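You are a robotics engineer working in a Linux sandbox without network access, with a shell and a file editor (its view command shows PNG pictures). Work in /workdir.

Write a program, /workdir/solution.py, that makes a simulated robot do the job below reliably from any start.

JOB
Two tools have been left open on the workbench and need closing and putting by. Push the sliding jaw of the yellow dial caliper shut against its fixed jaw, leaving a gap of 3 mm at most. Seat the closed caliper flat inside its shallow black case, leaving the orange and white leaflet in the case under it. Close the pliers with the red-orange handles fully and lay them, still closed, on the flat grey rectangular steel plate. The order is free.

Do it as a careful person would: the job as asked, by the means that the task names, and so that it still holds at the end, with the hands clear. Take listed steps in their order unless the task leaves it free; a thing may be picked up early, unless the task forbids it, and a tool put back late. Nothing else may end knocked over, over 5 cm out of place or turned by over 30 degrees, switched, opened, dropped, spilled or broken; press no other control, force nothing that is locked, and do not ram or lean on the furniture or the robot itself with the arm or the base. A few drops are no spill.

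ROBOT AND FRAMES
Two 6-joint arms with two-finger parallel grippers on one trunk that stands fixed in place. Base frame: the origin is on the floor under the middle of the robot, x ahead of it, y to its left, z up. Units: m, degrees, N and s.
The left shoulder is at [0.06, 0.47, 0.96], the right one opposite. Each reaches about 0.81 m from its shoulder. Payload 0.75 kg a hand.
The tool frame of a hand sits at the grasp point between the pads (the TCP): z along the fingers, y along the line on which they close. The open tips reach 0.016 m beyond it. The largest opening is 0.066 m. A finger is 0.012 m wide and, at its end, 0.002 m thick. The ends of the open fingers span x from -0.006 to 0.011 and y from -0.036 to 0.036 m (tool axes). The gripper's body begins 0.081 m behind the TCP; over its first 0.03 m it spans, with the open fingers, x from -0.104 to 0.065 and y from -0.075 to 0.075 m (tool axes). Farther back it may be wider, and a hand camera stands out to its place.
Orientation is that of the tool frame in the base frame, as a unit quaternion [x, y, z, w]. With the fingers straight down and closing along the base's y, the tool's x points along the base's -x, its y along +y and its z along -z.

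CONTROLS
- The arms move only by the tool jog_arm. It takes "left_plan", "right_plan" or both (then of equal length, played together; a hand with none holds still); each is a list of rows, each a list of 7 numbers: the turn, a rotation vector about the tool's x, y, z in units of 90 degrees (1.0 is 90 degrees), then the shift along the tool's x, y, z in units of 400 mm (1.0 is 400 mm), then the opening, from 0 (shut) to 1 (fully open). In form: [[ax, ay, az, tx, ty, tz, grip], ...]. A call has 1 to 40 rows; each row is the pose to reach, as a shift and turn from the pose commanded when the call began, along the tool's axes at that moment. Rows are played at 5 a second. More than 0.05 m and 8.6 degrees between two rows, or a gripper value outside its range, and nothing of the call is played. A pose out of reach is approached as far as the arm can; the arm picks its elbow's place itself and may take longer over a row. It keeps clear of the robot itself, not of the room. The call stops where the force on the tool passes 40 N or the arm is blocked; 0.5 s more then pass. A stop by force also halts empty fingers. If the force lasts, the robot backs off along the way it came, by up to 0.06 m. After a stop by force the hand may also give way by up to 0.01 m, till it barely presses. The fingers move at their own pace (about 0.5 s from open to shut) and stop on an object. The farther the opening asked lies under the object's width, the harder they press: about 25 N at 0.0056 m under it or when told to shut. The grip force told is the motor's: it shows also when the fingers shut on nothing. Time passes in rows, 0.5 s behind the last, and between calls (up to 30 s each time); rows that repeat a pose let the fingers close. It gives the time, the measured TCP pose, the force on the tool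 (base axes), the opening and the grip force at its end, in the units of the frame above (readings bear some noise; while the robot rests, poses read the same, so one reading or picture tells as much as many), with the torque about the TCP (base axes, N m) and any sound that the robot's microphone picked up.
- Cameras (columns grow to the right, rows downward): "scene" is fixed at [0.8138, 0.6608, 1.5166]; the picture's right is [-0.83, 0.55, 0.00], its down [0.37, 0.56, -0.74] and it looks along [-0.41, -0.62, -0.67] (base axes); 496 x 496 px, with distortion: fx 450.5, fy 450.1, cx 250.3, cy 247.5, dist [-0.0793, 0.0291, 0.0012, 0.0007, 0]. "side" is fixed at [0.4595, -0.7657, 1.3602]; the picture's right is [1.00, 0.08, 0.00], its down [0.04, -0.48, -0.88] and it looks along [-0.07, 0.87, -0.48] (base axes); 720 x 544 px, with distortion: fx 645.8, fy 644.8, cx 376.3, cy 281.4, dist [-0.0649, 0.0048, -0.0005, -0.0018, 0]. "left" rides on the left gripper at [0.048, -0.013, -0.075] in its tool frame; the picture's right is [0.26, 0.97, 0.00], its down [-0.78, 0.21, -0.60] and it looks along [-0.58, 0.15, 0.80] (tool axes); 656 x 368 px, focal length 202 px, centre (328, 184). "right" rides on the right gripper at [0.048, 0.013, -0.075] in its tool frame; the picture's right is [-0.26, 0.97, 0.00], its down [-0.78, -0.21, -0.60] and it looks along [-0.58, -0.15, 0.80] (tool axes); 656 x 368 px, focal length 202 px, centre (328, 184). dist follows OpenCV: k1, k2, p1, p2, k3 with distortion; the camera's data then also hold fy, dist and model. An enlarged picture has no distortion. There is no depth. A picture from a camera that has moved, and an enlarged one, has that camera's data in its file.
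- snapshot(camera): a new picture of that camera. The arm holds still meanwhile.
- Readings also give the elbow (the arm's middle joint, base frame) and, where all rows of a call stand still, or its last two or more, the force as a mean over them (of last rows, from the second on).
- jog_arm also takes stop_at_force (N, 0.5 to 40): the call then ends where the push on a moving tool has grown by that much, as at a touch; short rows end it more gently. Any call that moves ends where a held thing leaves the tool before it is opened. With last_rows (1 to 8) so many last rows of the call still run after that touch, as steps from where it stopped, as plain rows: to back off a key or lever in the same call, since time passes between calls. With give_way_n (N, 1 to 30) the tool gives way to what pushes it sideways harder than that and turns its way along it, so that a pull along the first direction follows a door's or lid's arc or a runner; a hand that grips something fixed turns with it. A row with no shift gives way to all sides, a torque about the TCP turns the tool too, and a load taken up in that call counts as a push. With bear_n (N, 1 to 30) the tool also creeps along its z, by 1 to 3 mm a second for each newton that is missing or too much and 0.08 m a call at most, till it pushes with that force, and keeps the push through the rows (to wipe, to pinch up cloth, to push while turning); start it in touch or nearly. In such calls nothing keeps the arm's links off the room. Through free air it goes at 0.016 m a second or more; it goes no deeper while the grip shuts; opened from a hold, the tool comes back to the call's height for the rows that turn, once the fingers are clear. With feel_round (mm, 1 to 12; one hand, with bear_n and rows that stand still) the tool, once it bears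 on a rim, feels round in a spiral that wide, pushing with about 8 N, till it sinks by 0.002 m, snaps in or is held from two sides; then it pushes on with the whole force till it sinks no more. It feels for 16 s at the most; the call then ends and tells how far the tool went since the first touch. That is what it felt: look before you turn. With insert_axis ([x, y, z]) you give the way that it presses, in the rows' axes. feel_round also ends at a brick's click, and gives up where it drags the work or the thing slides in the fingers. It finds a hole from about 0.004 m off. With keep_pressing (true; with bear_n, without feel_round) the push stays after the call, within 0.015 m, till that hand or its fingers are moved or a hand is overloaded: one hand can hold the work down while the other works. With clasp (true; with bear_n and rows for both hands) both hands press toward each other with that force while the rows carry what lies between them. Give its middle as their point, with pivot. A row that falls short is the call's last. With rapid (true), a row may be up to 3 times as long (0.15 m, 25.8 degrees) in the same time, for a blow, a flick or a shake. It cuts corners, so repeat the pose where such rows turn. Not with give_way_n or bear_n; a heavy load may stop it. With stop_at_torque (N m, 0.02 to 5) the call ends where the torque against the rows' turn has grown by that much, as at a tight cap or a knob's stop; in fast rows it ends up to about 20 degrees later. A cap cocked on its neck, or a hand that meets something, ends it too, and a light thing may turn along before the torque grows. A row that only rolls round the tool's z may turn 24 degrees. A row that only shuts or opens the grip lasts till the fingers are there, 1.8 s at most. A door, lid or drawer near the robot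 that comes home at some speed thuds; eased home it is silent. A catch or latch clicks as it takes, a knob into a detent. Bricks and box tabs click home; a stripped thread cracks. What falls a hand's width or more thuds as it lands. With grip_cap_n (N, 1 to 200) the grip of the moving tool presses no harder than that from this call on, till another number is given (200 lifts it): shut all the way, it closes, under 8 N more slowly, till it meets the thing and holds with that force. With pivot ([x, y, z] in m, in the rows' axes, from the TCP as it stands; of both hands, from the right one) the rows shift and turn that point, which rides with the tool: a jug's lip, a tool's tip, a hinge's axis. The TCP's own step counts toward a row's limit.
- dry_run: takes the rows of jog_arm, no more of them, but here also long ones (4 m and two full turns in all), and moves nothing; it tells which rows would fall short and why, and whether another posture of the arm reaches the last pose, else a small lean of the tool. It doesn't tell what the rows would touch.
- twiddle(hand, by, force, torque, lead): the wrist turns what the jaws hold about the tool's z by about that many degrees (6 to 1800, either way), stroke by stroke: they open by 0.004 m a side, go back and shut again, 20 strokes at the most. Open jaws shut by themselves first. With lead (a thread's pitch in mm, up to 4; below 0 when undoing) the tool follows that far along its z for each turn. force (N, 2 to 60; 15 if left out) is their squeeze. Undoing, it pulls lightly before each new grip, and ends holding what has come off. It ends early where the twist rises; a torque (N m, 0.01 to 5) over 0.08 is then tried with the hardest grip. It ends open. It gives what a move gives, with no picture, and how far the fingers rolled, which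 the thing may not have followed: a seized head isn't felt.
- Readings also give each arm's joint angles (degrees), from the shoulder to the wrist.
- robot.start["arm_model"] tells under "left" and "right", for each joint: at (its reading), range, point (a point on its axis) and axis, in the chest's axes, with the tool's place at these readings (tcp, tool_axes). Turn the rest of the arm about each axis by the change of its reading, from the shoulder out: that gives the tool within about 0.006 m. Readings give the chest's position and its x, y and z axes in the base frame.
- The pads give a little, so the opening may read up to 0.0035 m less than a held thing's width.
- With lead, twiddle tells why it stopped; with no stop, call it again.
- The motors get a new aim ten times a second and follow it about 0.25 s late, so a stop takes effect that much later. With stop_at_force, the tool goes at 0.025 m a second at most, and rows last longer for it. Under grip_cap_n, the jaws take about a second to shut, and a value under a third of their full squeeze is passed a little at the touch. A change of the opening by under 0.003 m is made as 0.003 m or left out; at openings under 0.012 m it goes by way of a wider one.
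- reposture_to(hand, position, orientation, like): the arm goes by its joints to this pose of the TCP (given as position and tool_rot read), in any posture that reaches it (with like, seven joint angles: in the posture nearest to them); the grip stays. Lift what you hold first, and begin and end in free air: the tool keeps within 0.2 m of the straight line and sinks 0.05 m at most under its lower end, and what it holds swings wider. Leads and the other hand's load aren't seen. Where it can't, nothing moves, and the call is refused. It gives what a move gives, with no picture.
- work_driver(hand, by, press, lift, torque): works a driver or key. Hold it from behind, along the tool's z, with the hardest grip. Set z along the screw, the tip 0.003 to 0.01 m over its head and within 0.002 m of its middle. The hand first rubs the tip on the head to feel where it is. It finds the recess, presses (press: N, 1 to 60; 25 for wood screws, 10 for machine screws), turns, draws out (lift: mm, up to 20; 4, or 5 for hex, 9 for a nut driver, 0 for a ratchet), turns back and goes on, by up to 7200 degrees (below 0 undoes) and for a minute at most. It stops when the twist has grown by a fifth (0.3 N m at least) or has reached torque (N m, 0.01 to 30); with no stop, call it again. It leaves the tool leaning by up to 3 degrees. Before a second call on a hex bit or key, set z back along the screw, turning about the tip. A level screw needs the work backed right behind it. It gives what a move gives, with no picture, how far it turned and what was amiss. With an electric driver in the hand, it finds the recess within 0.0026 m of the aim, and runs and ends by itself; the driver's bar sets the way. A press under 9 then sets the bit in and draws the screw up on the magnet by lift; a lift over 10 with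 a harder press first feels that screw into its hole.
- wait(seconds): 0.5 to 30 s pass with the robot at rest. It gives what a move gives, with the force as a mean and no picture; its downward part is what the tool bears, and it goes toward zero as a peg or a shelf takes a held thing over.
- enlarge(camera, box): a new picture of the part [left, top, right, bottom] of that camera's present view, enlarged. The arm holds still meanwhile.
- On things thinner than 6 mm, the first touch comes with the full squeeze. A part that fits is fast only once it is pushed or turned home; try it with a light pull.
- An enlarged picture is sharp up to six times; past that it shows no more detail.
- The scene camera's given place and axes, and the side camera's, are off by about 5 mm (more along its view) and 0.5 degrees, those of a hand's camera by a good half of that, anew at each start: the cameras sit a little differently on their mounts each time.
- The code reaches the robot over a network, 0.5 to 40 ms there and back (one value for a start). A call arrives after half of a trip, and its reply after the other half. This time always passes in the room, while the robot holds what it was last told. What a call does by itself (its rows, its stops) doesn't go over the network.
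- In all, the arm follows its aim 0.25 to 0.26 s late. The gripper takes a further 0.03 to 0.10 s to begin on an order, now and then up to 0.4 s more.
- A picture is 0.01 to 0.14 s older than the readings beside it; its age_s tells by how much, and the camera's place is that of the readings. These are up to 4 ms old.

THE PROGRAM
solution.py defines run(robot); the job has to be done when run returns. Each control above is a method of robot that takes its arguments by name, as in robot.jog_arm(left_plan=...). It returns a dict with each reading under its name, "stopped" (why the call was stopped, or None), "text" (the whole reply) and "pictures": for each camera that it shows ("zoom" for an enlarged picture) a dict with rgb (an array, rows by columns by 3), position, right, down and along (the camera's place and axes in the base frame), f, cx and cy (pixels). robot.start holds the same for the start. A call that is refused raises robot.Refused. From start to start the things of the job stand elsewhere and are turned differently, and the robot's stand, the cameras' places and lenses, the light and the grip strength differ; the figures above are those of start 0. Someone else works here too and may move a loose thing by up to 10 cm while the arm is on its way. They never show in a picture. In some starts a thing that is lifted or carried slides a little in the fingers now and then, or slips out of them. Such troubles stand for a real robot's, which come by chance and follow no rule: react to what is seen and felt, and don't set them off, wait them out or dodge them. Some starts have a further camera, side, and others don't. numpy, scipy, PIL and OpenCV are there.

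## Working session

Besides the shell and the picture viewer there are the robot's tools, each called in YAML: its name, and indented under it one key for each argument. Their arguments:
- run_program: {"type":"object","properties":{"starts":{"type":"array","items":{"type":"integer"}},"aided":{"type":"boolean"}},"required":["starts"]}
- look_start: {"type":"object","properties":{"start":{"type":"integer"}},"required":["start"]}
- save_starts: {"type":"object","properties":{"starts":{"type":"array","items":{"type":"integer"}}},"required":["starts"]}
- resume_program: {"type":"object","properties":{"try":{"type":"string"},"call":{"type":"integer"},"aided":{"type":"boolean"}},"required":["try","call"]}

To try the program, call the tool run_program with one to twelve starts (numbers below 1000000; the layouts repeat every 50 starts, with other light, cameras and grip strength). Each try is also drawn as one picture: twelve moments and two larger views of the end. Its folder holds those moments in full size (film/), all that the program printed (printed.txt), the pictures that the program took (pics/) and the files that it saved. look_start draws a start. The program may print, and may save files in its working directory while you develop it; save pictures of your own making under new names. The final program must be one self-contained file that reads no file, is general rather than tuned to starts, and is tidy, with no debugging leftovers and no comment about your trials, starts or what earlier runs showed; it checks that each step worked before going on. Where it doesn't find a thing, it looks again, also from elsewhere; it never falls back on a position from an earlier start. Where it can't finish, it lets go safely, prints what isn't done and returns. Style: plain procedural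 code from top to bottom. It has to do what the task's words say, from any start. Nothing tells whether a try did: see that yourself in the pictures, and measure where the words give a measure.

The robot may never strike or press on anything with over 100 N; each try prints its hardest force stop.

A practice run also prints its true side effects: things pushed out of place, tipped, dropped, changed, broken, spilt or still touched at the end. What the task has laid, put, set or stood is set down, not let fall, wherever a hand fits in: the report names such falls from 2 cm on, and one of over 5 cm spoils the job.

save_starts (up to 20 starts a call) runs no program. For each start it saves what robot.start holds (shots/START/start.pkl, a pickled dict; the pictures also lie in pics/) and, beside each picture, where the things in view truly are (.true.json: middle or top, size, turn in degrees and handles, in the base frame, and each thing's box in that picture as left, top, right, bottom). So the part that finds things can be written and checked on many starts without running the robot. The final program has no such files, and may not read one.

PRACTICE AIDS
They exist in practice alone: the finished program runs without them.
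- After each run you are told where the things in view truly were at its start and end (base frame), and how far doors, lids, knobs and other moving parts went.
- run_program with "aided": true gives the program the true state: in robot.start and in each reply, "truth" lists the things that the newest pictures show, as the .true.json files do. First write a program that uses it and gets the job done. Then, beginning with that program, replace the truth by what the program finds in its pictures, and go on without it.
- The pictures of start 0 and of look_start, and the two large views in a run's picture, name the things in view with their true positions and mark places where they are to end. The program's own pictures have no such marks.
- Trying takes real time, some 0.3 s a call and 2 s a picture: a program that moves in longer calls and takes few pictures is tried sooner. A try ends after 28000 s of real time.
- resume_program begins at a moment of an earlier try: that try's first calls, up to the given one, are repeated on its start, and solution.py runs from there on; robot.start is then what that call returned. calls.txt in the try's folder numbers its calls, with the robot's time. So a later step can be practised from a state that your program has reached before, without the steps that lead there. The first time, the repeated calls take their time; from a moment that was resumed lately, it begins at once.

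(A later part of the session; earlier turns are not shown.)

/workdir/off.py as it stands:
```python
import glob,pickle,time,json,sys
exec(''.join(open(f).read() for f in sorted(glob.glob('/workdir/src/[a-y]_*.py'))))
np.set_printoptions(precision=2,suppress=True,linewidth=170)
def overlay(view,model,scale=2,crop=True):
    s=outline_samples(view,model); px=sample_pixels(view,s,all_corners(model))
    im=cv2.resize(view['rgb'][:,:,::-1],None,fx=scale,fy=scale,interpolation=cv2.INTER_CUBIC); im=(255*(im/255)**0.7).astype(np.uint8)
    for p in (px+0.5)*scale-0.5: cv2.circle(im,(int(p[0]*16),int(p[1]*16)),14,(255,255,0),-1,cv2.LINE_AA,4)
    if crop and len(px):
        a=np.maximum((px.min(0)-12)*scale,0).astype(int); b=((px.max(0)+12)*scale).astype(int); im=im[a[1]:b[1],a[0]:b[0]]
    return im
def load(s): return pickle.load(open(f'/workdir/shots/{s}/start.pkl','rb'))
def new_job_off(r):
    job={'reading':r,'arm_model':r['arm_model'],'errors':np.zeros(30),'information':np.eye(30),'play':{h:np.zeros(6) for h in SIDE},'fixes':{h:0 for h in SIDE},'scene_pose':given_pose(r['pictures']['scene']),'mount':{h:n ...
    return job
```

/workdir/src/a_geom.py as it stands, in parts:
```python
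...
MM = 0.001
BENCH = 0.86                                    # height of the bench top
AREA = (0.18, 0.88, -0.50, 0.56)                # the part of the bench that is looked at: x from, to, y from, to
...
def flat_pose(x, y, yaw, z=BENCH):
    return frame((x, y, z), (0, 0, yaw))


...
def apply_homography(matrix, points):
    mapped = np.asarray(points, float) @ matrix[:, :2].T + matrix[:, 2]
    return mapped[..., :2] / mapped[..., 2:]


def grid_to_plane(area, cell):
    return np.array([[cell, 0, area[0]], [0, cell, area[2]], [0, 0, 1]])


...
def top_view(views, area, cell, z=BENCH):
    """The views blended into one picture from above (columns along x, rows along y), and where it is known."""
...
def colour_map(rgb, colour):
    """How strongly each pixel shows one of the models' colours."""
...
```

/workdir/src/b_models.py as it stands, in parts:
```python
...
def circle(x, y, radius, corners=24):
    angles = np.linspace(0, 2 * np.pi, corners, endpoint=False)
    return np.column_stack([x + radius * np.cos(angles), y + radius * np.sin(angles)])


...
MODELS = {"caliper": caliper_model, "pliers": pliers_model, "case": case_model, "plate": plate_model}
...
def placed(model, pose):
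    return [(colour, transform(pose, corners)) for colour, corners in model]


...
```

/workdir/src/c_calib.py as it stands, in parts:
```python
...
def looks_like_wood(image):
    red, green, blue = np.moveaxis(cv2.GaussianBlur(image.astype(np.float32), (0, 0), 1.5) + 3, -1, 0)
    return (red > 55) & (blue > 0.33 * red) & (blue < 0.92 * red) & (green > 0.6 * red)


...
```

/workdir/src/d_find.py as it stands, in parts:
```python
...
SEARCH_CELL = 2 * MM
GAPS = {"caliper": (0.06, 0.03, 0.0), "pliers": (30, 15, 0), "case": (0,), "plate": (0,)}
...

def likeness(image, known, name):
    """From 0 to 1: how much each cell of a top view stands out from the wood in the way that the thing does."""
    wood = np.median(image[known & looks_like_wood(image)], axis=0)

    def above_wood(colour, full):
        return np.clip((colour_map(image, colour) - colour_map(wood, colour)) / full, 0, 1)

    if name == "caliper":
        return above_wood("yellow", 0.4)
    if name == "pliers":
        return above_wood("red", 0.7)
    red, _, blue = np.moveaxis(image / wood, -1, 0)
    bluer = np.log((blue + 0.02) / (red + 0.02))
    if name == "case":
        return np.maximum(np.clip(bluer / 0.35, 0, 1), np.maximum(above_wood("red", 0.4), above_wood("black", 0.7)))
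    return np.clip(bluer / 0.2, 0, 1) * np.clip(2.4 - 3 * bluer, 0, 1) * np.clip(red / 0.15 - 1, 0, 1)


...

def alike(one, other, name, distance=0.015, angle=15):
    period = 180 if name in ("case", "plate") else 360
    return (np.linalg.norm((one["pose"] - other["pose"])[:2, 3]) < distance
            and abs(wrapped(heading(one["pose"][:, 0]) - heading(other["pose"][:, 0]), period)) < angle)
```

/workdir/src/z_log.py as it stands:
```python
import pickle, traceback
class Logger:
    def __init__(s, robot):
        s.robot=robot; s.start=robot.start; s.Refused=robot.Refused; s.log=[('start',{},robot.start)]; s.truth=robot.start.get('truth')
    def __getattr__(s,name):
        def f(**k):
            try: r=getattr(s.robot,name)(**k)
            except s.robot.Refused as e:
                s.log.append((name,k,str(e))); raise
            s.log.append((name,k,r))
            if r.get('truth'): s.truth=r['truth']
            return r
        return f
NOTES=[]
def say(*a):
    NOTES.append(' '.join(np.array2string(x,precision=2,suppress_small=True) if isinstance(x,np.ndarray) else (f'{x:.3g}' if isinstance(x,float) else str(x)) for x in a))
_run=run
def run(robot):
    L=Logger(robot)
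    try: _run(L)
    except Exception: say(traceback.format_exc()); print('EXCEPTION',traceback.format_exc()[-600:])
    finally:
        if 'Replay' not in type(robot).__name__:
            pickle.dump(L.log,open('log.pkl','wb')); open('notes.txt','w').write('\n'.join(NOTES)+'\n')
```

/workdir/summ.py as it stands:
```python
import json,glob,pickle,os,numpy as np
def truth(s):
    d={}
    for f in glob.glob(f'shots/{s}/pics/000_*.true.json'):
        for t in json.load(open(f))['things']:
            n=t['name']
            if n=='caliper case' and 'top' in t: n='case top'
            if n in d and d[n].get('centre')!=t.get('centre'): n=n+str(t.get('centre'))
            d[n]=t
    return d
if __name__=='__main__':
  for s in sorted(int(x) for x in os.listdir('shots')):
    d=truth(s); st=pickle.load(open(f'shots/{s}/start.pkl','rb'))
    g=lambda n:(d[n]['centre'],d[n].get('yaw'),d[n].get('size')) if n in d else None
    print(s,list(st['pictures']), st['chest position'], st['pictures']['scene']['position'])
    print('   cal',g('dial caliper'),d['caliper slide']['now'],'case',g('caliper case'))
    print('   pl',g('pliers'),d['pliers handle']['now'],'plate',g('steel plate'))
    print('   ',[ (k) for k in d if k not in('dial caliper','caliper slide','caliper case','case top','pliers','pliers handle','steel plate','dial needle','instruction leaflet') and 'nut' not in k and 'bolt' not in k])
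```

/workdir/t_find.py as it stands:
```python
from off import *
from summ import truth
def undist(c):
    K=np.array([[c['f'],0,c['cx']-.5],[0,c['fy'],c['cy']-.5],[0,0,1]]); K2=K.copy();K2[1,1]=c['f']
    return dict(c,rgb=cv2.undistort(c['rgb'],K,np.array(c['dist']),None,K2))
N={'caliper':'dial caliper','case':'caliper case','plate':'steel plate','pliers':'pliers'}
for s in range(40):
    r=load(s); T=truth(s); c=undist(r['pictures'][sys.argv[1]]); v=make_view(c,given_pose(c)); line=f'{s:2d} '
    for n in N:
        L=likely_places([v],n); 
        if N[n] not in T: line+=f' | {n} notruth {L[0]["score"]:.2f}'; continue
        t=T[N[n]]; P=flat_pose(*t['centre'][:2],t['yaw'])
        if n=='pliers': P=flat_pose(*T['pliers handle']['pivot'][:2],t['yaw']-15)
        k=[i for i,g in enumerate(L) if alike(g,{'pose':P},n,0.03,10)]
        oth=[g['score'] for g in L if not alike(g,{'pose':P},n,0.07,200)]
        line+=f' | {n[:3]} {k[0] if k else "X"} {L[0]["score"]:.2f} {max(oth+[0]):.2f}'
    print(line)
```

View /workdir/v/a.png

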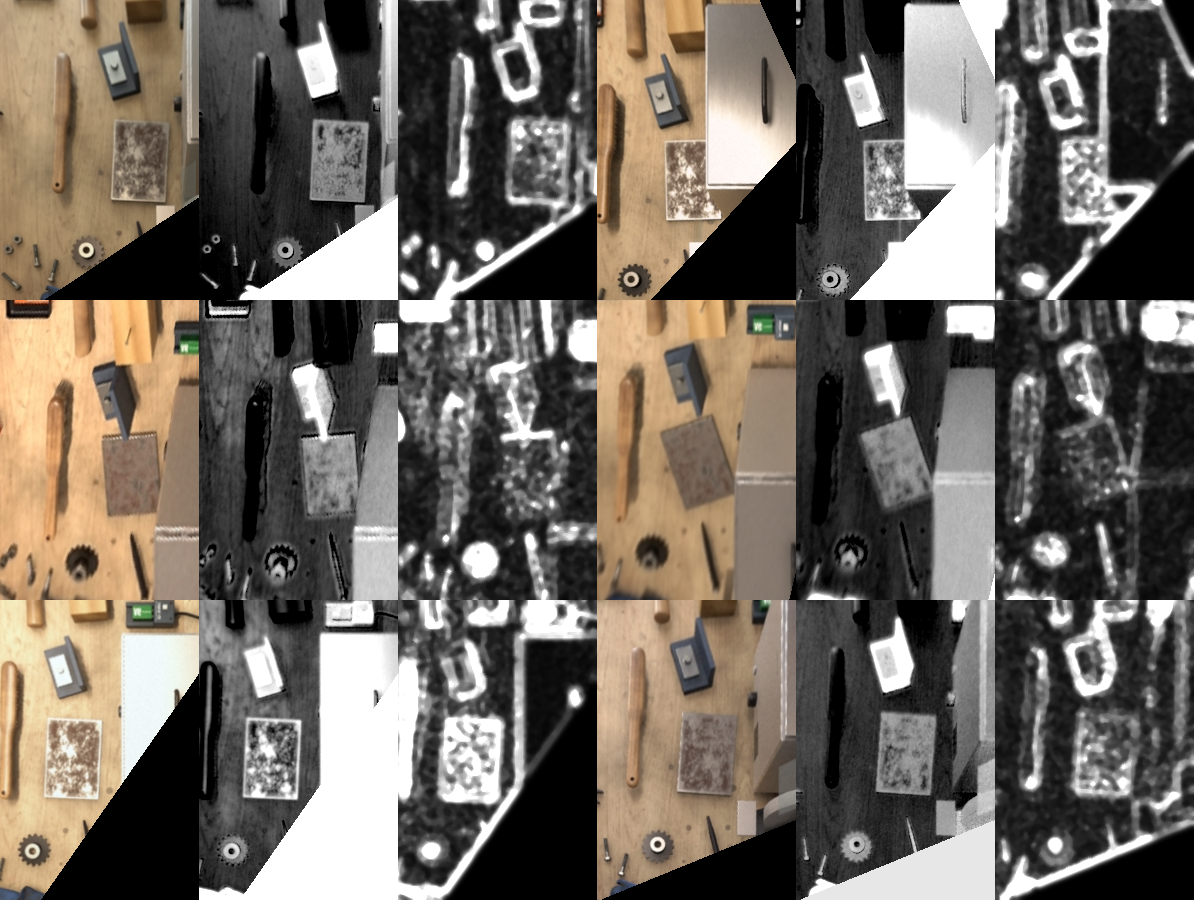

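```bash
cd /workdir && python - <<'EOF'
s=open('src/d_find.py').read()
a=s.index('def likeness('); b=s.index('def alike(')
s=s[:a]+'''def blurred(image, cells):
    return cv2.GaussianBlur(image.astype(np.float32), (0, 0), cells)


def likeness(image, known, name):
    """From 0 to 1: how much each cell of a top view stands out from the wood in the way that the thing does."""
    wood = np.median(image[known & looks_like_wood(image)], axis=0)

    def above_wood(colour, full):
        return np.clip((colour_map(image, colour) - colour_map(wood, colour)) / full, 0, 1)

    if name == "caliper":
        return above_wood("yellow", 0.4)
    if name == "pliers":
        return above_wood("red", 0.7)
    red, _, blue = np.moveaxis((image + 4) / (wood + 4), -1, 0)
    bluer = np.log(blue / red)
    if name == "case":
        orange = above_wood("red", 0.3) * (bluer < -0.15) * known
        by_leaflet = np.clip(cv2.blur(orange, (131, 131)) / 0.008, 0, 1)
        return by_leaflet * np.maximum.reduce([np.clip(bluer / 0.3, 0, 1), orange, above_wood("black", 0.7)])
    mottling = np.clip(np.abs(blurred(bluer, 0.8) - blurred(bluer, 3)) / 0.015, 0, 1)
    mottled = np.clip(cv2.erode(blurred(mottling, 2.5), np.ones((9, 9))) / 0.3 - 0.8, 0, 1)
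    grey = blurred(bluer, 2)
    return cv2.dilate(mottled, np.ones((9, 9))) * np.clip(grey / 0.12 - 0.3, 0, 1) * np.clip(2.6 - 3 * grey, 0, 1)


def stencil(name, gap, yaw):
    """Weights that give the mean likeness on the thing less the mean likeness round it."""
    half = int(0.14 / SEARCH_CELL)
    shape, body = np.zeros((2, 2 * half + 1, 2 * half + 1), np.uint8)
    for colour, corners in placed(MODELS[name](gap), flat_pose(0, 0, yaw)):
        hull = cv2.convexHull(np.round((corners[:, :2] / SEARCH_CELL + half) * 16).astype(np.int32))
        cv2.fillConvexPoly(shape, hull, int(colour not in ("plain", "white")), shift=4)
        cv2.fillConvexPoly(body, hull, 1, shift=4)
    round_it = cv2.dilate(body, np.ones((11, 11))) - cv2.dilate(shape, np.ones((3, 3))) > 0
    return (shape / shape.sum() - round_it / round_it.sum()).astype(np.float32)


def likely_places(views, name, count=4):
    """The best few guesses at where a thing lies."""
    image, known = top_view(views, AREA, SEARCH_CELL, BENCH + 6 * MM)
    if not np.any(known & looks_like_wood(image)):
        return []
    like = (likeness(image, known, name) * known).astype(np.float32)
    found = []
    for gap in GAPS[name]:
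        for yaw in np.arange(0, 180 if name in ("case", "plate") else 360, 4.0):
            scores = cv2.filter2D(like, -1, stencil(name, gap, yaw), borderType=cv2.BORDER_CONSTANT)
            for _ in range(2):
                _, score, _, cell = cv2.minMaxLoc(scores)
                cv2.circle(scores, cell, 25, 0, -1)
                x, y = apply_homography(grid_to_plane(AREA, SEARCH_CELL), cell)
                found.append({"pose": flat_pose(x, y, yaw), "gap": gap, "score": score})
    best = []
    for guess in sorted(found, key=lambda g: -g["score"]):
        if len(best) < count and guess["score"] > 0.12 and not any(alike(guess, other, name) for other in best):
            best.append(guess)
    return best


'''+s[b:]
open('src/d_find.py','w').write(s)
s=open('t_find.py').read()
s=s.replace("for n in N:","for n in sys.argv[2:]:").replace("oth=[g['score'] for g in L if not alike(g,{'pose':P},n,0.07,200)]","oth=[(g['score'],*g['pose'][:2,3]) for g in L if not alike(g,{'pose':P},n,0.07,200)]").replace("{max(oth+[0]):.2f}'","{np.array(max(oth+[(0,0,0)]))}'").replace("likely_places([v],n)","likely_places([v],n,12)")
open('t_find.py','w').write(s)
EOF
python t_find.py scene case plate
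```

```text
 0  | cas X 0.51 [ 0.51  0.3  -0.15] | pla 0 0.78 [0.58 0.23 0.44]
 1  | cas 0 0.71 [ 0.55  0.29 -0.01] | pla 0 0.82 [0.49 0.72 0.09]
 2  | cas 0 0.78 [0.53 0.27 0.12] | pla 0 0.75 [ 0.56  0.25 -0.43]
 3  | cas 0 0.70 [0.55 0.25 0.19] | pla 0 0.77 [ 0.71  0.24 -0.42]
 4  | cas 0 0.75 [0.59 0.25 0.19] | pla 0 0.76 [ 0.72  0.82 -0.19]
 5  | cas 0 0.56 [ 0.55  0.82 -0.13] | pla 0 0.71 [ 0.64  0.83 -0.14]
 6  | cas 0 0.74 [ 0.51  0.81 -0.14] | pla 0 0.84 [ 0.74  0.82 -0.14]
 7  | case notruth 0.70 | pla 0 0.76 [ 0.66  0.26 -0.45]
 8  | cas 0 0.71 [ 0.52  0.76 -0.22] | pla 0 0.75 [ 0.53  0.63 -0.38]
 9  | cas 0 0.70 [0.52 0.26 0.11] | pla 0 0.84 [0.56 0.28 0.31]
10  | cas 0 0.66 [ 0.43  0.83 -0.18] | pla 0 0.77 [0.63 0.23 0.41]
11  | cas 0 0.69 [ 0.63  0.83 -0.2 ] | pla 0 0.74 [ 0.6   0.24 -0.42]
12  | cas 0 0.74 [ 0.56  0.2  -0.17] | pla 0 0.82 [ 0.46  0.45 -0.22]
13  | cas 0 0.79 [ 0.59  0.25 -0.26] | pla 1 0.72 [ 0.72  0.24 -0.42]
14  | cas 0 0.74 [ 0.62  0.21 -0.38] | pla 0 0.68 [ 0.46  0.61 -0.39]
15  | cas 0 0.73 [ 0.49  0.31 -0.27] | pla 0 0.77 [0.48 0.26 0.21]
16  | cas 0 0.70 [0.52 0.23 0.21] | pla 0 0.81 [0.58 0.41 0.42]
17  | cas 0 0.67 [0.63 0.3  0.25] | pla 0 0.64 [0.55 0.22 0.39]
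18  | cas 0 0.68 [0.47 0.24 0.44] | pla 1 0.75 [0.75 0.23 0.48]
19  | cas 0 0.74 [0.61 0.29 0.31] | pla 0 0.75 [0.6  0.25 0.5 ]
20  | cas 0 0.81 [0.54 0.22 0.44] | pla 0 0.71 [ 0.51  0.77 -0.15]
21  | cas 0 0.69 [0.61 0.25 0.16] | pla 0 0.85 [ 0.8   0.82 -0.25]
22  | cas X 0.63 [ 0.63  0.83 -0.2 ] | pla 0 0.82 [0.67 0.23 0.48]
23  | cas 0 0.69 [0.45 0.71 0.16] | pla 0 0.75 [ 0.58  0.23 -0.42]
24  | cas 0 0.74 [0.6  0.24 0.23] | pla 4 0.72 [ 0.72  0.23 -0.42]
25  | cas 0 0.70 [0.58 0.24 0.04] | pla 1 0.86 [ 0.86  0.82 -0.15]
26  | cas 0 0.84 [0.65 0.26 0.18] | pla 1 0.78 [ 0.78  0.82 -0.25]
27  | cas 0 0.72 [0.65 0.23 0.28] | pla 1 0.70 [ 0.7   0.23 -0.42]
28  | cas 0 0.66 [0.48 0.31 0.03] | pla 0 0.80 [ 0.51  0.26 -0.09]
29  | cas 0 0.77 [ 0.62  0.25 -0.29] | pla 0 0.84 [ 0.74  0.82 -0.21]
30  | cas 0 0.63 [ 0.5   0.25 -0.13] | pla 0 0.81 [ 0.63  0.82 -0.15]
31  | cas 0 0.75 [ 0.52  0.76 -0.21] | pla 6 0.61 [ 0.61  0.79 -0.18]
32  | cas 0 0.72 [ 0.46  0.81 -0.18] | pla 0 0.64 [ 0.61  0.24 -0.42]
33  | cas 0 0.63 [ 0.54  0.81 -0.26] | pla 0 0.80 [0.58 0.23 0.48]
34  | case notruth 0.69 | pla 0 0.75 [0.62 0.23 0.43]
35  | cas 0 0.73 [0.56 0.3  0.28] | pla 0 0.79 [0.56 0.24 0.46]
36  | cas 0 0.74 [ 0.63  0.25 -0.14] | pla 0 0.77 [ 0.69  0.82 -0.13]
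37  | case notruth 0.75 | pla 0 0.91 [ 0.7   0.82 -0.14]
38  | cas 0 0.68 [0.61 0.22 0.22] | pla 0 0.78 [ 0.6   0.24 -0.42]
39  | cas 0 0.72 [0.57 0.22 0.21] | pla 0 0.81 [ 0.64  0.8  -0.16]
```

```bash
cd /workdir && python - <<'EOF'
s=open('src/d_find.py').read()
a=s.index('def likeness('); b=s.index('def alike(')
s=s[:a]+'''def likeness(image, known, name):
    """Two maps from 0 to 1: how much each cell of a top view looks like the thing, and unlike the bench round it."""
    wood = np.median(image[known & looks_like_wood(image)], axis=0)

    def above_wood(colour, full):
        return np.clip((colour_map(image, colour) - colour_map(wood, colour)) / full, 0, 1) * known

    if name in ("caliper", "pliers"):
        return [above_wood("yellow", 0.4) if name == "caliper" else above_wood("red", 0.7)] * 2
    red, _, blue = np.moveaxis((image + 4) / (wood + 4), -1, 0)
    bluer, orange = np.log(blue / red), above_wood("red", 0.25)
    unlike_wood = np.maximum.reduce([np.clip(bluer / 0.25, 0, 1), orange, above_wood("black", 0.7), ~known])
    if name == "case":
        near_leaflet = np.clip(cv2.blur(cv2.erode(orange, np.ones((5, 5))), (151, 151)) / 0.004, 0, 1)
        return unlike_wood * near_leaflet * known, unlike_wood
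    mottling = np.clip(np.abs(blurred(bluer, 0.8) - blurred(bluer, 3)) / 0.015, 0, 1)
    mottled = cv2.morphologyEx(np.clip(blurred(mottling, 2.5) / 0.3 - 0.8, 0, 1), cv2.MORPH_OPEN, np.ones((9, 9)))
    grey = np.clip(blurred(bluer, 2) / 0.12 - 0.3, 0, 1) * np.clip(2.6 - 3 * blurred(bluer, 2), 0, 1)
    like = mottled * grey * np.clip(red / 0.12 - 1.5, 0, 1) * known
    return like, np.maximum(like, 0.5 * unlike_wood)


def stencils(name, gap, yaw):
    """Weights for the mean over the thing and for the mean over a band round it."""
    half = int(0.14 / SEARCH_CELL)
    shape, body = np.zeros((2, 2 * half + 1, 2 * half + 1), np.uint8)
    for colour, corners in placed(MODELS[name](gap), flat_pose(0, 0, yaw)):
        hull = cv2.convexHull(np.round((corners[:, :2] / SEARCH_CELL + half) * 16).astype(np.int32))
        cv2.fillConvexPoly(shape, hull, int(colour not in ("plain", "white")), shift=4)
        cv2.fillConvexPoly(body, hull, 1, shift=4)
    band = cv2.dilate(body, np.ones((11, 11))) > cv2.dilate(shape, np.ones((3, 3)))
    return shape / shape.sum(), band / band.sum()


def likely_places(views, name, count=4):
    """The best few guesses at where a thing lies."""
    image, known = top_view(views, AREA, SEARCH_CELL, BENCH + 6 * MM)
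    if not np.any(known & looks_like_wood(image)):
        return []
    maps, found = np.float32(likeness(image, known, name)), []
    for gap in GAPS[name]:
        for yaw in np.arange(0, 180 if name in ("case", "plate") else 360, 4.0):
            on, beside = (cv2.filter2D(layer, -1, weights, borderType=cv2.BORDER_CONSTANT)
                          for layer, weights in zip(maps, stencils(name, gap, yaw)))
            scores = on - beside
            for _ in range(2):
                _, score, _, cell = cv2.minMaxLoc(scores)
                cv2.circle(scores, cell, 25, 0, -1)
                x, y = apply_homography(grid_to_plane(AREA, SEARCH_CELL), cell)
                found.append({"pose": flat_pose(x, y, yaw), "gap": gap, "score": score})
    best = []
    for guess in sorted(found, key=lambda g: -g["score"]):
        if len(best) < count and guess["score"] > 0.12 and not any(alike(guess, other, name) for other in best):
            best.append(guess)
    return best


'''+s[b:]
open('src/d_find.py','w').write(s)
EOF
python t_find.py scene case plate > /tmp/a.txt & python t_find.py side case plate > /tmp/b.txt; wait; paste /tmp/a.txt /tmp/b.txt | sed 's/  */ /g'
```

```text
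 0 | cas X 0.43 [0.43 0.3 0.44] | pla 0 0.68 [ 0.38 0.74 -0.44]	 0 | cas 0 0.67 [0.39 0.73 0.16] | pla 0 0.76 [0 0 0]
 1 | cas 0 0.69 [ 0.49 0.71 -0.45] | pla 0 0.78 [0.42 0.73 0.1 ]	 1 | cas 0 0.60 [0.44 0.71 0.18] | pla 0 0.58 [0 0 0]
 2 | cas 0 0.76 [0.56 0.3 0.51] | pla 0 0.71 [0.39 0.68 0.05]	 2 | cas 0 0.78 [0.52 0.3 0.51] | pla 0 0.79 [0.41 0.8 0.5 ]
 3 | cas 0 0.69 [0.44 0.22 0.44] | pla 0 0.74 [ 0.49 0.82 -0.21]	 3 | cas 1 0.63 [0.63 0.83 0.08] | pla 0 0.71 [ 0.47 0.82 -0.16]
 4 | cas 0 0.74 [0.45 0.66 0.16] | pla 0 0.71 [ 0.49 0.82 -0.2 ]	 4 | cas 1 0.79 [ 0.79 0.83 -0.22] | pla 0 0.86 [0 0 0]
 5 | cas 0 0.52 [ 0.43 0.83 -0.05] | pla 0 0.66 [0.48 0.68 0.17]	 5 | cas 5 0.50 [ 0.5 0.23 -0.1 ] | pla 0 0.58 [ 0.39 0.78 -0.48]
 6 | cas 0 0.73 [0.65 0.23 0.44] | pla 0 0.79 [ 0.67 0.82 -0.15]	 6 | cas 0 0.49 [ 0.44 0.83 -0.25] | pla 0 0.39 [0.29 0.65 0.15]
 7 | case notruth 0.68 | pla 0 0.68 [ 0.51 0.26 -0.45]	 7 | case notruth 0.54 | pla 0 0.59 [ 0.39 0.85 -0.23]
 8 | cas 0 0.70 [0.59 0.22 0.44] | pla 0 0.71 [ 0.49 0.23 -0.42]	 8 | cas 0 0.70 [0.66 0.22 0.44] | pla 0 0.77 [0.37 0.63 0.2 ]
 9 | cas 0 0.67 [0.39 0.68 0.14] | pla 0 0.80 [0.42 0.68 0.09]	 9 | cas X 0.77 [ 0.77 0.83 -0.21] | pla 0 0.73 [ 0.46 0.83 -0.24]
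10 | cas 0 0.62 [0.39 0.31 0.44] | pla 0 0.74 [0.38 0.73 0.09]	10 | cas 0 0.62 [0.33 0.74 0.14] | pla 0 0.67 [0.39 0.71 0.09]
11 | cas 0 0.66 [ 0.66 0.83 -0.18] | pla 0 0.70 [ 0.48 0.83 -0.2 ]	11 | cas 5 0.50 [0.5 0.69 0.05] | pla 0 0.61 [ 0.59 0.82 -0.22]
12 | cas 0 0.74 [0.6 0.21 0.44] | pla 0 0.79 [0.37 0.63 0.1 ]	12 | cas 1 0.61 [ 0.61 0.77 -0.21] | pla 0 0.85 [0 0 0]
13 | cas 0 0.79 [0.48 0.66 0.22] | pla 0 0.66 [0.34 0.68 0.13]	13 | cas 0 0.75 [0.63 0.83 0.11] | pla X 0.73 [ 0.73 0.82 -0.15]
14 | cas 0 0.73 [0.57 0.22 0.44] | pla 0 0.57 [0.36 0.6 0.14]	14 | cas 0 0.64 [0.59 0.64 0.1 ] | pla 0 0.80 [ 0.44 0.81 -0.24]
15 | cas 0 0.74 [ 0.42 0.8 -0.39] | pla 0 0.73 [0.42 0.72 0.15]	15 | cas 0 0.62 [0.4 0.71 0.16] | pla 0 0.57 [0 0 0]
16 | cas 0 0.67 [0.4 0.63 0.16] | pla 0 0.75 [0.53 0.41 0.42]	16 | cas X 0.63 [ 0.63 0.83 -0.21] | pla 0 0.64 [ 0.41 0.79 -0.45]
17 | cas 0 0.63 [ 0.49 0.85 -0.15] | pla 0 0.59 [ 0.36 0.86 -0.14]	17 | cas 0 0.57 [ 0.52 0.75 -0.46] | pla 0 0.72 [ 0.46 0.75 -0.45]
18 | cas 0 0.69 [0.49 0.22 0.44] | pla 0 0.64 [ 0.5 0.24 -0.42]	18 | cas 0 0.63 [0.53 0.41 0.45] | pla 2 0.45 [ 0.45 0.82 -0.42]
19 | cas 0 0.74 [ 0.45 0.85 -0.2 ] | pla 0 0.71 [0.42 0.71 0.12]	19 | cas 0 0.60 [0.41 0.71 0.11] | pla 0 0.71 [0.41 0.71 0.12]
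20 | cas 0 0.79 [0.58 0.22 0.44] | pla 0 0.66 [0.35 0.81 0.03]	20 | cas 1 0.56 [0.56 0.64 0.08] | pla 0 0.78 [ 0.56 0.67 -0.44]
21 | cas 0 0.67 [0.58 0.56 0.51] | pla 0 0.81 [ 0.54 0.82 -0.25]	21 | cas 2 0.49 [ 0.49 0.69 -0. ] | pla 0 0.67 [ 0.41 0.8 -0.28]
22 | cas X 0.60 [ 0.6 0.83 -0.2 ] | pla 0 0.73 [ 0.5 0.71 -0.45]	22 | cas 4 0.40 [0.4 0.43 0.44] | pla 0 0.53 [ 0.38 0.8 -0.45]
23 | cas 0 0.65 [ 0.44 0.85 -0.2 ] | pla 0 0.71 [0.39 0.72 0.2 ]	23 | cas 0 0.64 [0.56 0.74 0.04] | pla 0 0.74 [ 0.43 0.78 -0.46]
24 | cas 0 0.73 [0.73 0.23 0.44] | pla 0 0.53 [0.41 0.65 0.11]	24 | cas 0 0.46 [ 0.36 0.49 -0.1 ] | pla 0 0.58 [0.31 0.65 0.09]
25 | cas 0 0.69 [ 0.48 0.83 -0.15] | pla 0 0.72 [ 0.67 0.82 -0.16]	25 | cas 0 0.42 [0.35 0.65 0.28] | pla 0 0.52 [0.34 0.66 0.19]
26 | cas 0 0.84 [0.68 0.3 0.51] | pla 0 0.69 [ 0.66 0.83 -0.25]	26 | cas 2 0.45 [ 0.34 0.69 -0.04] | pla 0 0.33 [ 0.33 0.24 -0.45]
27 | cas 0 0.70 [0.63 0.23 0.44] | pla 0 0.64 [0.42 0.66 0.06]	27 | cas 0 0.71 [0.46 0.3 0.51] | pla 0 0.65 [0.47 0.82 0.48]
28 | cas 0 0.65 [0.44 0.75 0.09] | pla 0 0.76 [0.39 0.73 0.14]	28 | cas 0 0.67 [0.44 0.72 0.22] | pla 0 0.75 [0 0 0]
29 | cas 0 0.75 [ 0.46 0.83 -0.2 ] | pla 0 0.81 [ 0.44 0.82 -0.21]	29 | cas 0 0.69 [0.45 0.24 0.44] | pla 0 0.72 [0 0 0]
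30 | cas 0 0.60 [0.48 0.22 0.44] | pla 0 0.77 [ 0.52 0.82 -0.17]	30 | cas X 0.64 [ 0.64 0.84 -0.14] | pla 0 0.75 [ 0.38 0.84 -0.16]
31 | cas 0 0.73 [0.44 0.21 0.1 ] | pla 0 0.52 [0.43 0.47 0.01]	31 | cas 2 0.51 [0.51 0.39 0.45] | pla 0 0.61 [ 0.51 0.23 -0.42]
32 | cas 0 0.70 [0.49 0.22 0.44] | pla 0 0.60 [0.39 0.67 0.13]	32 | cas 0 0.65 [0.41 0.22 0.44] | pla X 0.25 [0.25 0.64 0.14]
33 | cas 0 0.63 [0.55 0.29 0.51] | pla 0 0.76 [0.41 0.67 0.04]	33 | cas 0 0.67 [0.53 0.3 0.51] | pla 0 0.40 [ 0.35 0.84 -0.01]
34 | case notruth 0.69 | pla 0 0.72 [0.42 0.68 0.06]	34 | case notruth 0.79 | pla 0 0.72 [ 0.47 0.82 -0.23]
35 | cas 0 0.71 [0.49 0.72 0.22] | pla 0 0.76 [0.33 0.71 0.18]	35 | cas 2 0.52 [0.52 0.78 0.1 ] | pla 0 0.61 [ 0.39 0.26 -0.44]
36 | cas 0 0.72 [0.43 0.23 0.44] | pla 0 0.72 [ 0.53 0.82 -0.15]	36 | cas 0 0.57 [ 0.51 0.22 -0.07] | pla 0 0.75 [ 0.44 0.77 -0.46]
37 | case notruth 0.73 | pla 0 0.88 [ 0.54 0.83 -0.14]	37 | case notruth 0.75 | pla 0 0.67 [0.41 0.66 0.16]
38 | cas 1 0.69 [0.69 0.21 0.44] | pla 0 0.74 [ 0.43 0.65 -0.33]	38 | cas 0 0.58 [0.53 0.65 0.1 ] | pla 0 0.69 [ 0.46 0.72 -0.42]
39 | cas 0 0.70 [0.61 0.22 0.44] | pla 0 0.77 [0.41 0.63 0.12]	39 | cas 0 0.59 [0.55 0.22 0.44] | pla 0 0.58 [ 0.37 0.79 -0.14]
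```

```bash
cd /workdir && ls && wc -l src/*.py && cat build.sh && cat src/a_geom.py src/b_models.py
```

```text
base.py
build.sh
exp1.py
exp2.py
fiterr.py
mk.py
mont.py
off.py
ov.py
pics
rect.py
replay.py
rp.py
runs
shots
solution.py
src
start0
stic.py
stic2.py
summ.py
t_cal.py
t_feat.py
t_find.py
t_finger.py
t_lag.py
t_loose.py
t_plan.py
t_shape.py
t_shape2.py
t_shape3.py
t_top.py
truepose.py
v
views.pkl
  150 src/a_geom.py
  197 src/b_models.py
  143 src/c_calib.py
   74 src/d_find.py
  149 src/e_move.py
   89 src/f_look.py
   70 src/g_plan.py
  123 src/h_work.py
   16 src/z_dbg.py
   24 src/z_log.py
 1035 total
#!/bin/sh
cd /workdir; cat src/[a-y]_*.py src/z_dbg.py src/z_log.py > solution.py; python -c "import ast;ast.parse(open('solution.py').read())"
"""Shut a dial caliper and seat it in its case; shut a pair of pliers and lay them on a steel plate.

The scene camera maps the grain of the bench top. Each hand picture is matched against that map, which
tells where the hand truly is and calibrates the arms and the scene camera as the work goes on.
Things are found by fitting the outlines of simple solid models to the pictures.
Lengths are in metres, angles in degrees, poses are 4 x 4 matrices in the base frame.
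"""
import cv2
import numpy as np
from scipy.optimize import least_squares
from scipy.spatial.transform import Rotation

MM = 0.001
BENCH = 0.86                                    # height of the bench top
AREA = (0.18, 0.88, -0.50, 0.56)                # the part of the bench that is looked at: x from, to, y from, to
SIDE = {"left": 1, "right": -1}
UPPER_ARM, FOREARM, WRIST_TO_TCP = 0.3059, 0.300, 0.200
TIPS = np.array([0.0035, 0, 0.016])             # the point between the fingertips, in the tool frame
FULL_OPENING = 0.066


# ---------------------------------------------------------------- geometry

def rotation(vector):
    return cv2.Rodrigues(np.radians(np.array(vector, float)))[0]


def rotation_vector(matrix):
    return Rotation.from_matrix(matrix[:3, :3]).as_rotvec(degrees=True)


def frame(position=(0, 0, 0), turn=(0, 0, 0)):
    pose = np.eye(4)
    pose[:3, :3] = rotation(turn)
    pose[:3, 3] = position
    return pose


def displaced(pose, shift=(0, 0, 0), turn=(0, 0, 0)):
    """The pose shifted along, and turned in place about, the base axes."""
    result = pose.copy()
    result[:3, :3] = rotation(turn) @ pose[:3, :3]
    result[:3, 3] += shift
    return result


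def raised(pose, height):
    return displaced(pose, (0, 0, height))


def transform(pose, points):
    return np.asarray(points, float) @ pose[:3, :3].T + pose[:3, 3]


def heading(vector):
    return np.degrees(np.arctan2(vector[1], vector[0]))


def wrapped(angle, period=360):
    return (angle + period / 2) % period - period / 2


def flat_pose(x, y, yaw, z=BENCH):
    return frame((x, y, z), (0, 0, yaw))


def tool_pose(tips, yaw, lean=0.0):
    """The fingers point down at `tips`, with the hand camera behind them as seen along `yaw`.

    A positive lean points the fingers ahead and lowers the camera's side of the hand."""
    return frame(tips, (0, 0, yaw)) @ frame(turn=(0, 180 - lean, 0)) @ frame(-TIPS)


def tips_of(tool):
    return transform(tool, TIPS)


# ---------------------------------------------------------------- cameras

def given_pose(picture):
    pose = np.eye(4)
    pose[:3, :3] = Rotation.from_matrix(np.stack([picture[k] for k in ("right", "down", "along")], 1)).as_matrix()
    pose[:3, 3] = picture["position"]
    return pose


def make_view(picture, pose, hidden=()):
    """A picture with its camera's pose and the solids that hide part of it."""
    lens = np.array([[picture["f"], 0, picture["cx"] - 0.5], [0, picture["f"], picture["cy"] - 0.5], [0, 0, 1]])
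    return {"rgb": np.ascontiguousarray(picture["rgb"]), "lens": lens, "pose": pose, "hidden": hidden, "maps": {}}


def project(view, points):
    """Pixels and depths of points."""
    local = (np.asarray(points, float) - view["pose"][:3, 3]) @ view["pose"][:3, :3]
    depth = local[..., 2]
    return (local @ view["lens"].T)[..., :2] / np.maximum(depth, 1e-4)[..., None], depth


def plane_to_picture(lens, pose, z=BENCH):
    """Homography from (x, y) on a level plane to pixels."""
    return lens @ pose[:3, :3].T @ np.column_stack([(1, 0, 0), (0, 1, 0), np.array([0, 0, z]) - pose[:3, 3]])


def apply_homography(matrix, points):
    mapped = np.asarray(points, float) @ matrix[:, :2].T + matrix[:, 2]
    return mapped[..., :2] / mapped[..., 2:]


def grid_to_plane(area, cell):
    return np.array([[cell, 0, area[0]], [0, cell, area[2]], [0, 0, 1]])


def unwarp(image, homography, size):
    """The image resampled on a grid, and each cell's distance from the image's border (0 outside)."""
    height, width = image.shape[:2]
    columns, rows = np.meshgrid(np.arange(size[0]), np.arange(size[1]))
    mapped = (np.stack([columns, rows], -1) @ homography[:, :2].T + homography[:, 2]).astype(np.float32)
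    u, v = np.moveaxis(mapped[..., :2] / np.maximum(mapped[..., 2:], 1e-4), -1, 0)
    inside = np.minimum(np.minimum(u, width - 1 - u), np.minimum(v, height - 1 - v))
    return cv2.remap(image, u, v, cv2.INTER_LINEAR), np.maximum(inside, 0) * (mapped[..., 2] > 0)


def top_view(views, area, cell, z=BENCH):
    """The views blended into one picture from above (columns along x, rows along y), and where it is known."""
    size = (int((area[1] - area[0]) / cell), int((area[3] - area[2]) / cell))
    total, weight = np.zeros((size[1], size[0], 3), np.float32), np.zeros((size[1], size[0]), np.float32)
    for view in views:
        homography = plane_to_picture(view["lens"], view["pose"], z) @ grid_to_plane(area, cell)
        image, inside = unwarp(view["rgb"], homography, size)
        total += image * inside[..., None] ** 2
        weight += inside ** 2
    return total / np.maximum(weight, 1e-6)[..., None], weight > 0


def colour_map(rgb, colour):
    """How strongly each pixel shows one of the models' colours."""
    red, green, blue = np.moveaxis(rgb.astype(np.float32), -1, 0)
    total = red + green + blue + 30
    if colour == "yellow":
        return (green - blue - 0.5 * np.maximum(red - 1.45 * green, 0)) / total * 5
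    if colour == "red":
        return (red - green) / total * 2.5
    if colour == "grey":
        return (blue - red) / total * 5 + 0.6 * np.abs(np.log(total / np.percentile(total, 65)))
    if colour == "white":
        return np.log(total) * 0.6
    return -np.log(total) * 0.6


# ---------------------------------------------------------------- solid models
# A model is a list of (colour, corners of a convex solid), lowest first, in the thing's own frame,
# whose origin lies on the surface that it rests on. The figures in this section are in millimetres.

def prism(outline, low, high):
    return np.array([(x, y, z) for z in (low, high) for x, y in outline], float) * MM


def block(x0, x1, y0, y1, low, high):
    return prism([(x0, y0), (x1, y0), (x1, y1), (x0, y1)], low, high)


def circle(x, y, radius, corners=24):
    angles = np.linspace(0, 2 * np.pi, corners, endpoint=False)
    return np.column_stack([x + radius * np.cos(angles), y + radius * np.sin(angles)])


def caliper_model(gap):
    """x runs along the beam from the fixed jaw to the tail; the jaws point to -y."""
    face = -96.5 + gap / MM
    model = [("yellow", block(x, x + 50.75, 9.3, 25.8, 2.2, 3.9)) for x in np.arange(4) * 50.75 - 96.5]
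    return model + [
        ("yellow", block(106.5, 112.2, 9.3, 25.8, 0, 5.7)),
        ("yellow", prism([(-112.5, 32.2), (-96.5, 32.2), (-96.5, -32.2), (-100.6, -32.2), (-112.5, -0.4)], 0, 5.7)),
        ("yellow", prism([(face, 6.5), (face + 16.3, 6.5), (face + 3.5, -32.2), (face, -32.2)], 0, 5.7)),
        ("plain", block(face, face + 58, 6.5, 28.5, 0.5, 7.5)),
        ("plain", prism(circle(face + 51, 30.5, 6, 8), 1, 7)),
        ("plain", prism(circle(face + 26, 14.6, 20), 7.5, 11.4)),
        ("white", prism(circle(face + 26, 14.6, 18.4), 11.4, 11.5))]


def pliers_model(gap):
    """The origin lies under the pivot, x points to the nose, and `gap` is the angle between the halves."""
    spine = [(-28.5, 8.5, 5.9), (-42, 9.6, 7), (-62, 13.2, 6.2), (-90, 13.3, 6.1), (-112, 10.2, 4.9), (-116, 9.8, 2.7)]
    rings = [np.array([(x, y + radius * c, 6.5 + radius * s) for c, s in circle(0, 0, 1, 12)]) * MM
             for x, y, radius in spine]
    steel, handles = [], []
    for side in (1, -1):
        half = frame(turn=(0, 0, -side * gap / 2)) @ np.diag([1, side, 1, 1])
        jaw = prism([(0, 0), (36.2, 0), (36.2, -3.7), (11.8, -11.4), (0, -11.1)], 3, 10)
        steel += [("plain", transform(half, solid)) for solid in (jaw, block(-29, 0, -3, 10, 2, 11))]
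        guard = prism([(-28.3, 8), (-29, 21), (-45.8, 13.7)], 2.3, 10.7)
        handles += [("red", transform(half, solid)) for solid in [*map(np.vstack, zip(rings, rings[1:])), guard]]
    return steel + handles


def case_model(_):
    corner = circle(0, 0, 8.5, 16)[:5] + (113, 35.5)
    end = np.vstack([corner, corner * (1, -1), [(81, 44), (81, -44)]])
    solids = [block(x, x + 54, -44, 44, 4, 10.7) for x in (-81, -27, 27)]
    solids += [prism(end * (side, 1), 4, 10.7) for side in (1, -1)]
    return [("black", solid) for solid in solids]


def plate_model(_):
    return [("grey", block(x, x + 80, y, y + 55, 5.5, 6)) for x in (-80, 0) for y in (-55, 0)]


def finger_model(opening):
    """The ends of the two fingers in the tool frame."""
    inner = opening / MM / 2
    waist = block(-11.9, 14.2, inner + 2.9, inner + 16.2, -15, -15)
    end = np.vstack([block(-1.3, 8.3, inner, inner + 1.6, 16, 16), waist])
    root = np.vstack([waist, block(-17, 18, inner + 3, inner + 26, -30, -30)])
    return [(colour, solid * (1, side, 1)) for colour, solid in (("black", end), ("hidden", root)) for side in (1, -1)]


MODELS = {"caliper": caliper_model, "pliers": pliers_model, "case": case_model, "plate": plate_model}


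# ---------------------------------------------------------------- fitting outlines

COLOURS = ("yellow", "white", "red", "black", "grey", "plain", "hidden")


def placed(model, pose):
    return [(colour, transform(pose, corners)) for colour, corners in model]


def all_corners(model):
    return np.vstack([corners for _, corners in model])


def outline_samples(view, model):
    """Points on the visible outlines: their two corners, the share between these, the normal and the colour."""
    height, width = view["rgb"].shape[:2]
    labels = np.full((height, width), 255, np.uint8)
    samples, offset = [], 0
    for colour, corners in model + [("hidden", solid) for solid in view["hidden"]]:
        pixels, depth = project(view, corners)
        offset += len(corners)
        if depth.min() < 0.012:
            continue
        hull = cv2.convexHull(pixels.astype(np.float32), returnPoints=False).ravel()
        cv2.fillConvexPoly(labels, np.round(pixels[hull] * 16).astype(np.int32), COLOURS.index(colour), shift=4)
        if colour in ("plain", "hidden"):
            continue
        for first, second in zip(hull, np.roll(hull, -1)):
            edge = pixels[second] - pixels[first]
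            length = np.hypot(*edge)
            if length > 1:
                count = int(min(np.ceil(length / 4), 80))
                share = (np.arange(count) + 0.5) / count
                samples.append(np.column_stack([
                    share, np.tile([first + offset - len(corners), second + offset - len(corners),
                                    edge[1] / length, -edge[0] / length, COLOURS.index(colour)], (count, 1))]))
    table = np.vstack(samples) if samples else np.zeros((0, 6))
    found = {"share": table[:, :1], "ends": table[:, 1:3].astype(int), "normal": table[:, 3:5],
             "colour": table[:, 5].astype(int)}
    pixels = sample_pixels(view, found, all_corners(model))
    keep = np.all((pixels > 3) & (pixels < (width - 4, height - 4)), axis=1)
    for step in (-2, 2):
        u, v = np.clip(np.round(pixels + step * found["normal"]), 0, (width - 1, height - 1)).astype(int).T
        same = labels[v, u] == found["colour"]
        keep &= same if step < 0 else ~same & (labels[v, u] != COLOURS.index("hidden"))
    return {key: value[keep] for key, value in found.items()}


def sample_pixels(view, samples, corners):
    ends = corners[samples["ends"]]
    return project(view, ends[:, 0] + samples["share"] * (ends[:, 1] - ends[:, 0]))[0]


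def nearest_edges(view, samples, pixels, reach):
    """How far along its normal each sample's colour ends, and how clear that edge is (0 to 1)."""
    steps = np.arange(-np.ceil(reach) - 2, np.ceil(reach) + 2.1, 0.5)
    line = (pixels[:, None] + steps[None, :, None] * samples["normal"][:, None]).astype(np.float32)
    profile = np.zeros(line.shape[:2], np.float32)
    for index in np.unique(samples["colour"]):
        colour, chosen = COLOURS[index], samples["colour"] == index
        if colour not in view["maps"]:
            view["maps"][colour] = colour_map(cv2.GaussianBlur(view["rgb"].astype(np.float32), (0, 0), 0.7), colour)
        profile[chosen] = cv2.remap(view["maps"][colour], line[chosen, :, 0], line[chosen, :, 1], cv2.INTER_LINEAR,
                                    borderMode=cv2.BORDER_REPLICATE)
    fall, steps = profile[:, :-4] - profile[:, 4:], steps[2:-2]
    before, middle, after = fall[:, :-2], fall[:, 1:-1], fall[:, 2:]
    merit = np.sqrt(np.clip(middle, 0, None)) * ((middle >= before) & (middle > after))
    best = np.argmax(merit * np.exp(-0.5 * (steps[1:-1] / reach) ** 2), axis=1)
    before, middle, after, merit = (a[np.arange(len(best)), best] for a in (before, middle, after, merit))
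    between = np.clip(0.5 * (before - after) / np.minimum(before - 2 * middle + after, -1e-6), -0.5, 0.5)
    return steps[1:-1][best] + 0.5 * between, np.clip(middle / 0.06 - 1, 0, 1) * (merit > 0)


def fit_outlines(views, build, spread, search):
    """Fit the values of `build` (0 at first, expected within `spread`) to the views.

    Returns the values, the share of the visible outline that lies on edges, and that outline's length."""
    spread = np.array(spread, float)
    values = np.zeros(len(spread))
    share = length = 0.0
    reaches = [search] + [r for r in (12 * MM, 8 * MM, 5 * MM, 3 * MM, 2 * MM) if r < search] + [1.2 * MM] * 3
    for reach in reaches:
        model = build(values * spread)
        corners = all_corners(model)
        nudged = [all_corners(build((values + 0.01 * unit) * spread)) for unit in np.eye(len(spread))]
        slopes, misses, weights, scales, sizes = [], [], [], [], []
        for view in views:
            samples = outline_samples(view, model)
            if len(samples["share"]) == 0:
                continue
            pixels = sample_pixels(view, samples, corners)
            pixel_size = project(view, corners[samples["ends"][:, 0]])[1] / view["lens"][0, 0]
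            reach_pixels = np.clip(reach / np.median(pixel_size), 2.0, 40)
            miss, weight = nearest_edges(view, samples, pixels, reach_pixels)
            slopes.append(np.column_stack([((sample_pixels(view, samples, other) - pixels) * samples["normal"]).sum(1)
                                           for other in nudged]) / 0.01)
            misses.append(miss)
            weights.append(weight)
            scales.append(np.full(len(miss), reach_pixels / 3))
            sizes.append(pixel_size)
        if not slopes:
            return values * spread, 0.0, 0.0
        slope, miss, weight, scale, size = map(np.concatenate, (slopes, misses, weights, scales, sizes))
        step = np.zeros(len(spread))
        for widen in (3, 2, 1.5, 1, 1, 1):
            trust = 0.3 * weight / (1 + ((miss - slope @ step) / (scale * widen)) ** 2) ** 2 / scale ** 2
            step = np.linalg.solve(slope.T * trust @ slope + np.eye(len(spread)), slope.T @ (trust * miss) - values)
        values += step
        share = np.mean(weight * (np.abs(miss - slope @ step) < np.maximum(1.2, 1.2 * MM / size)))
        length = 4 * size.sum()
    return values * spread, share, length


def fit_thing(views, name, guess, search=6 * MM, loose=False):
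    """Fit a thing that lies level or, if `loose`, may be at any height and slant."""
    gap_spread = {"caliper": 0.03, "pliers": 15}.get(name, 1e-6)
    free = [5 * MM, 6, 6] if loose else [1e-6] * 3

    def pose_of(values):
        return displaced(guess["pose"], values[[0, 1, 4]], values[[5, 6, 2]])

    values, share, length = fit_outlines(
        views, lambda v: placed(MODELS[name](guess["gap"] + v[3]), pose_of(v)),
        [0.02, 0.02, 10, gap_spread] + free, search)
    return {"pose": pose_of(values), "gap": guess["gap"] + values[3], "share": share, "length": length}
```

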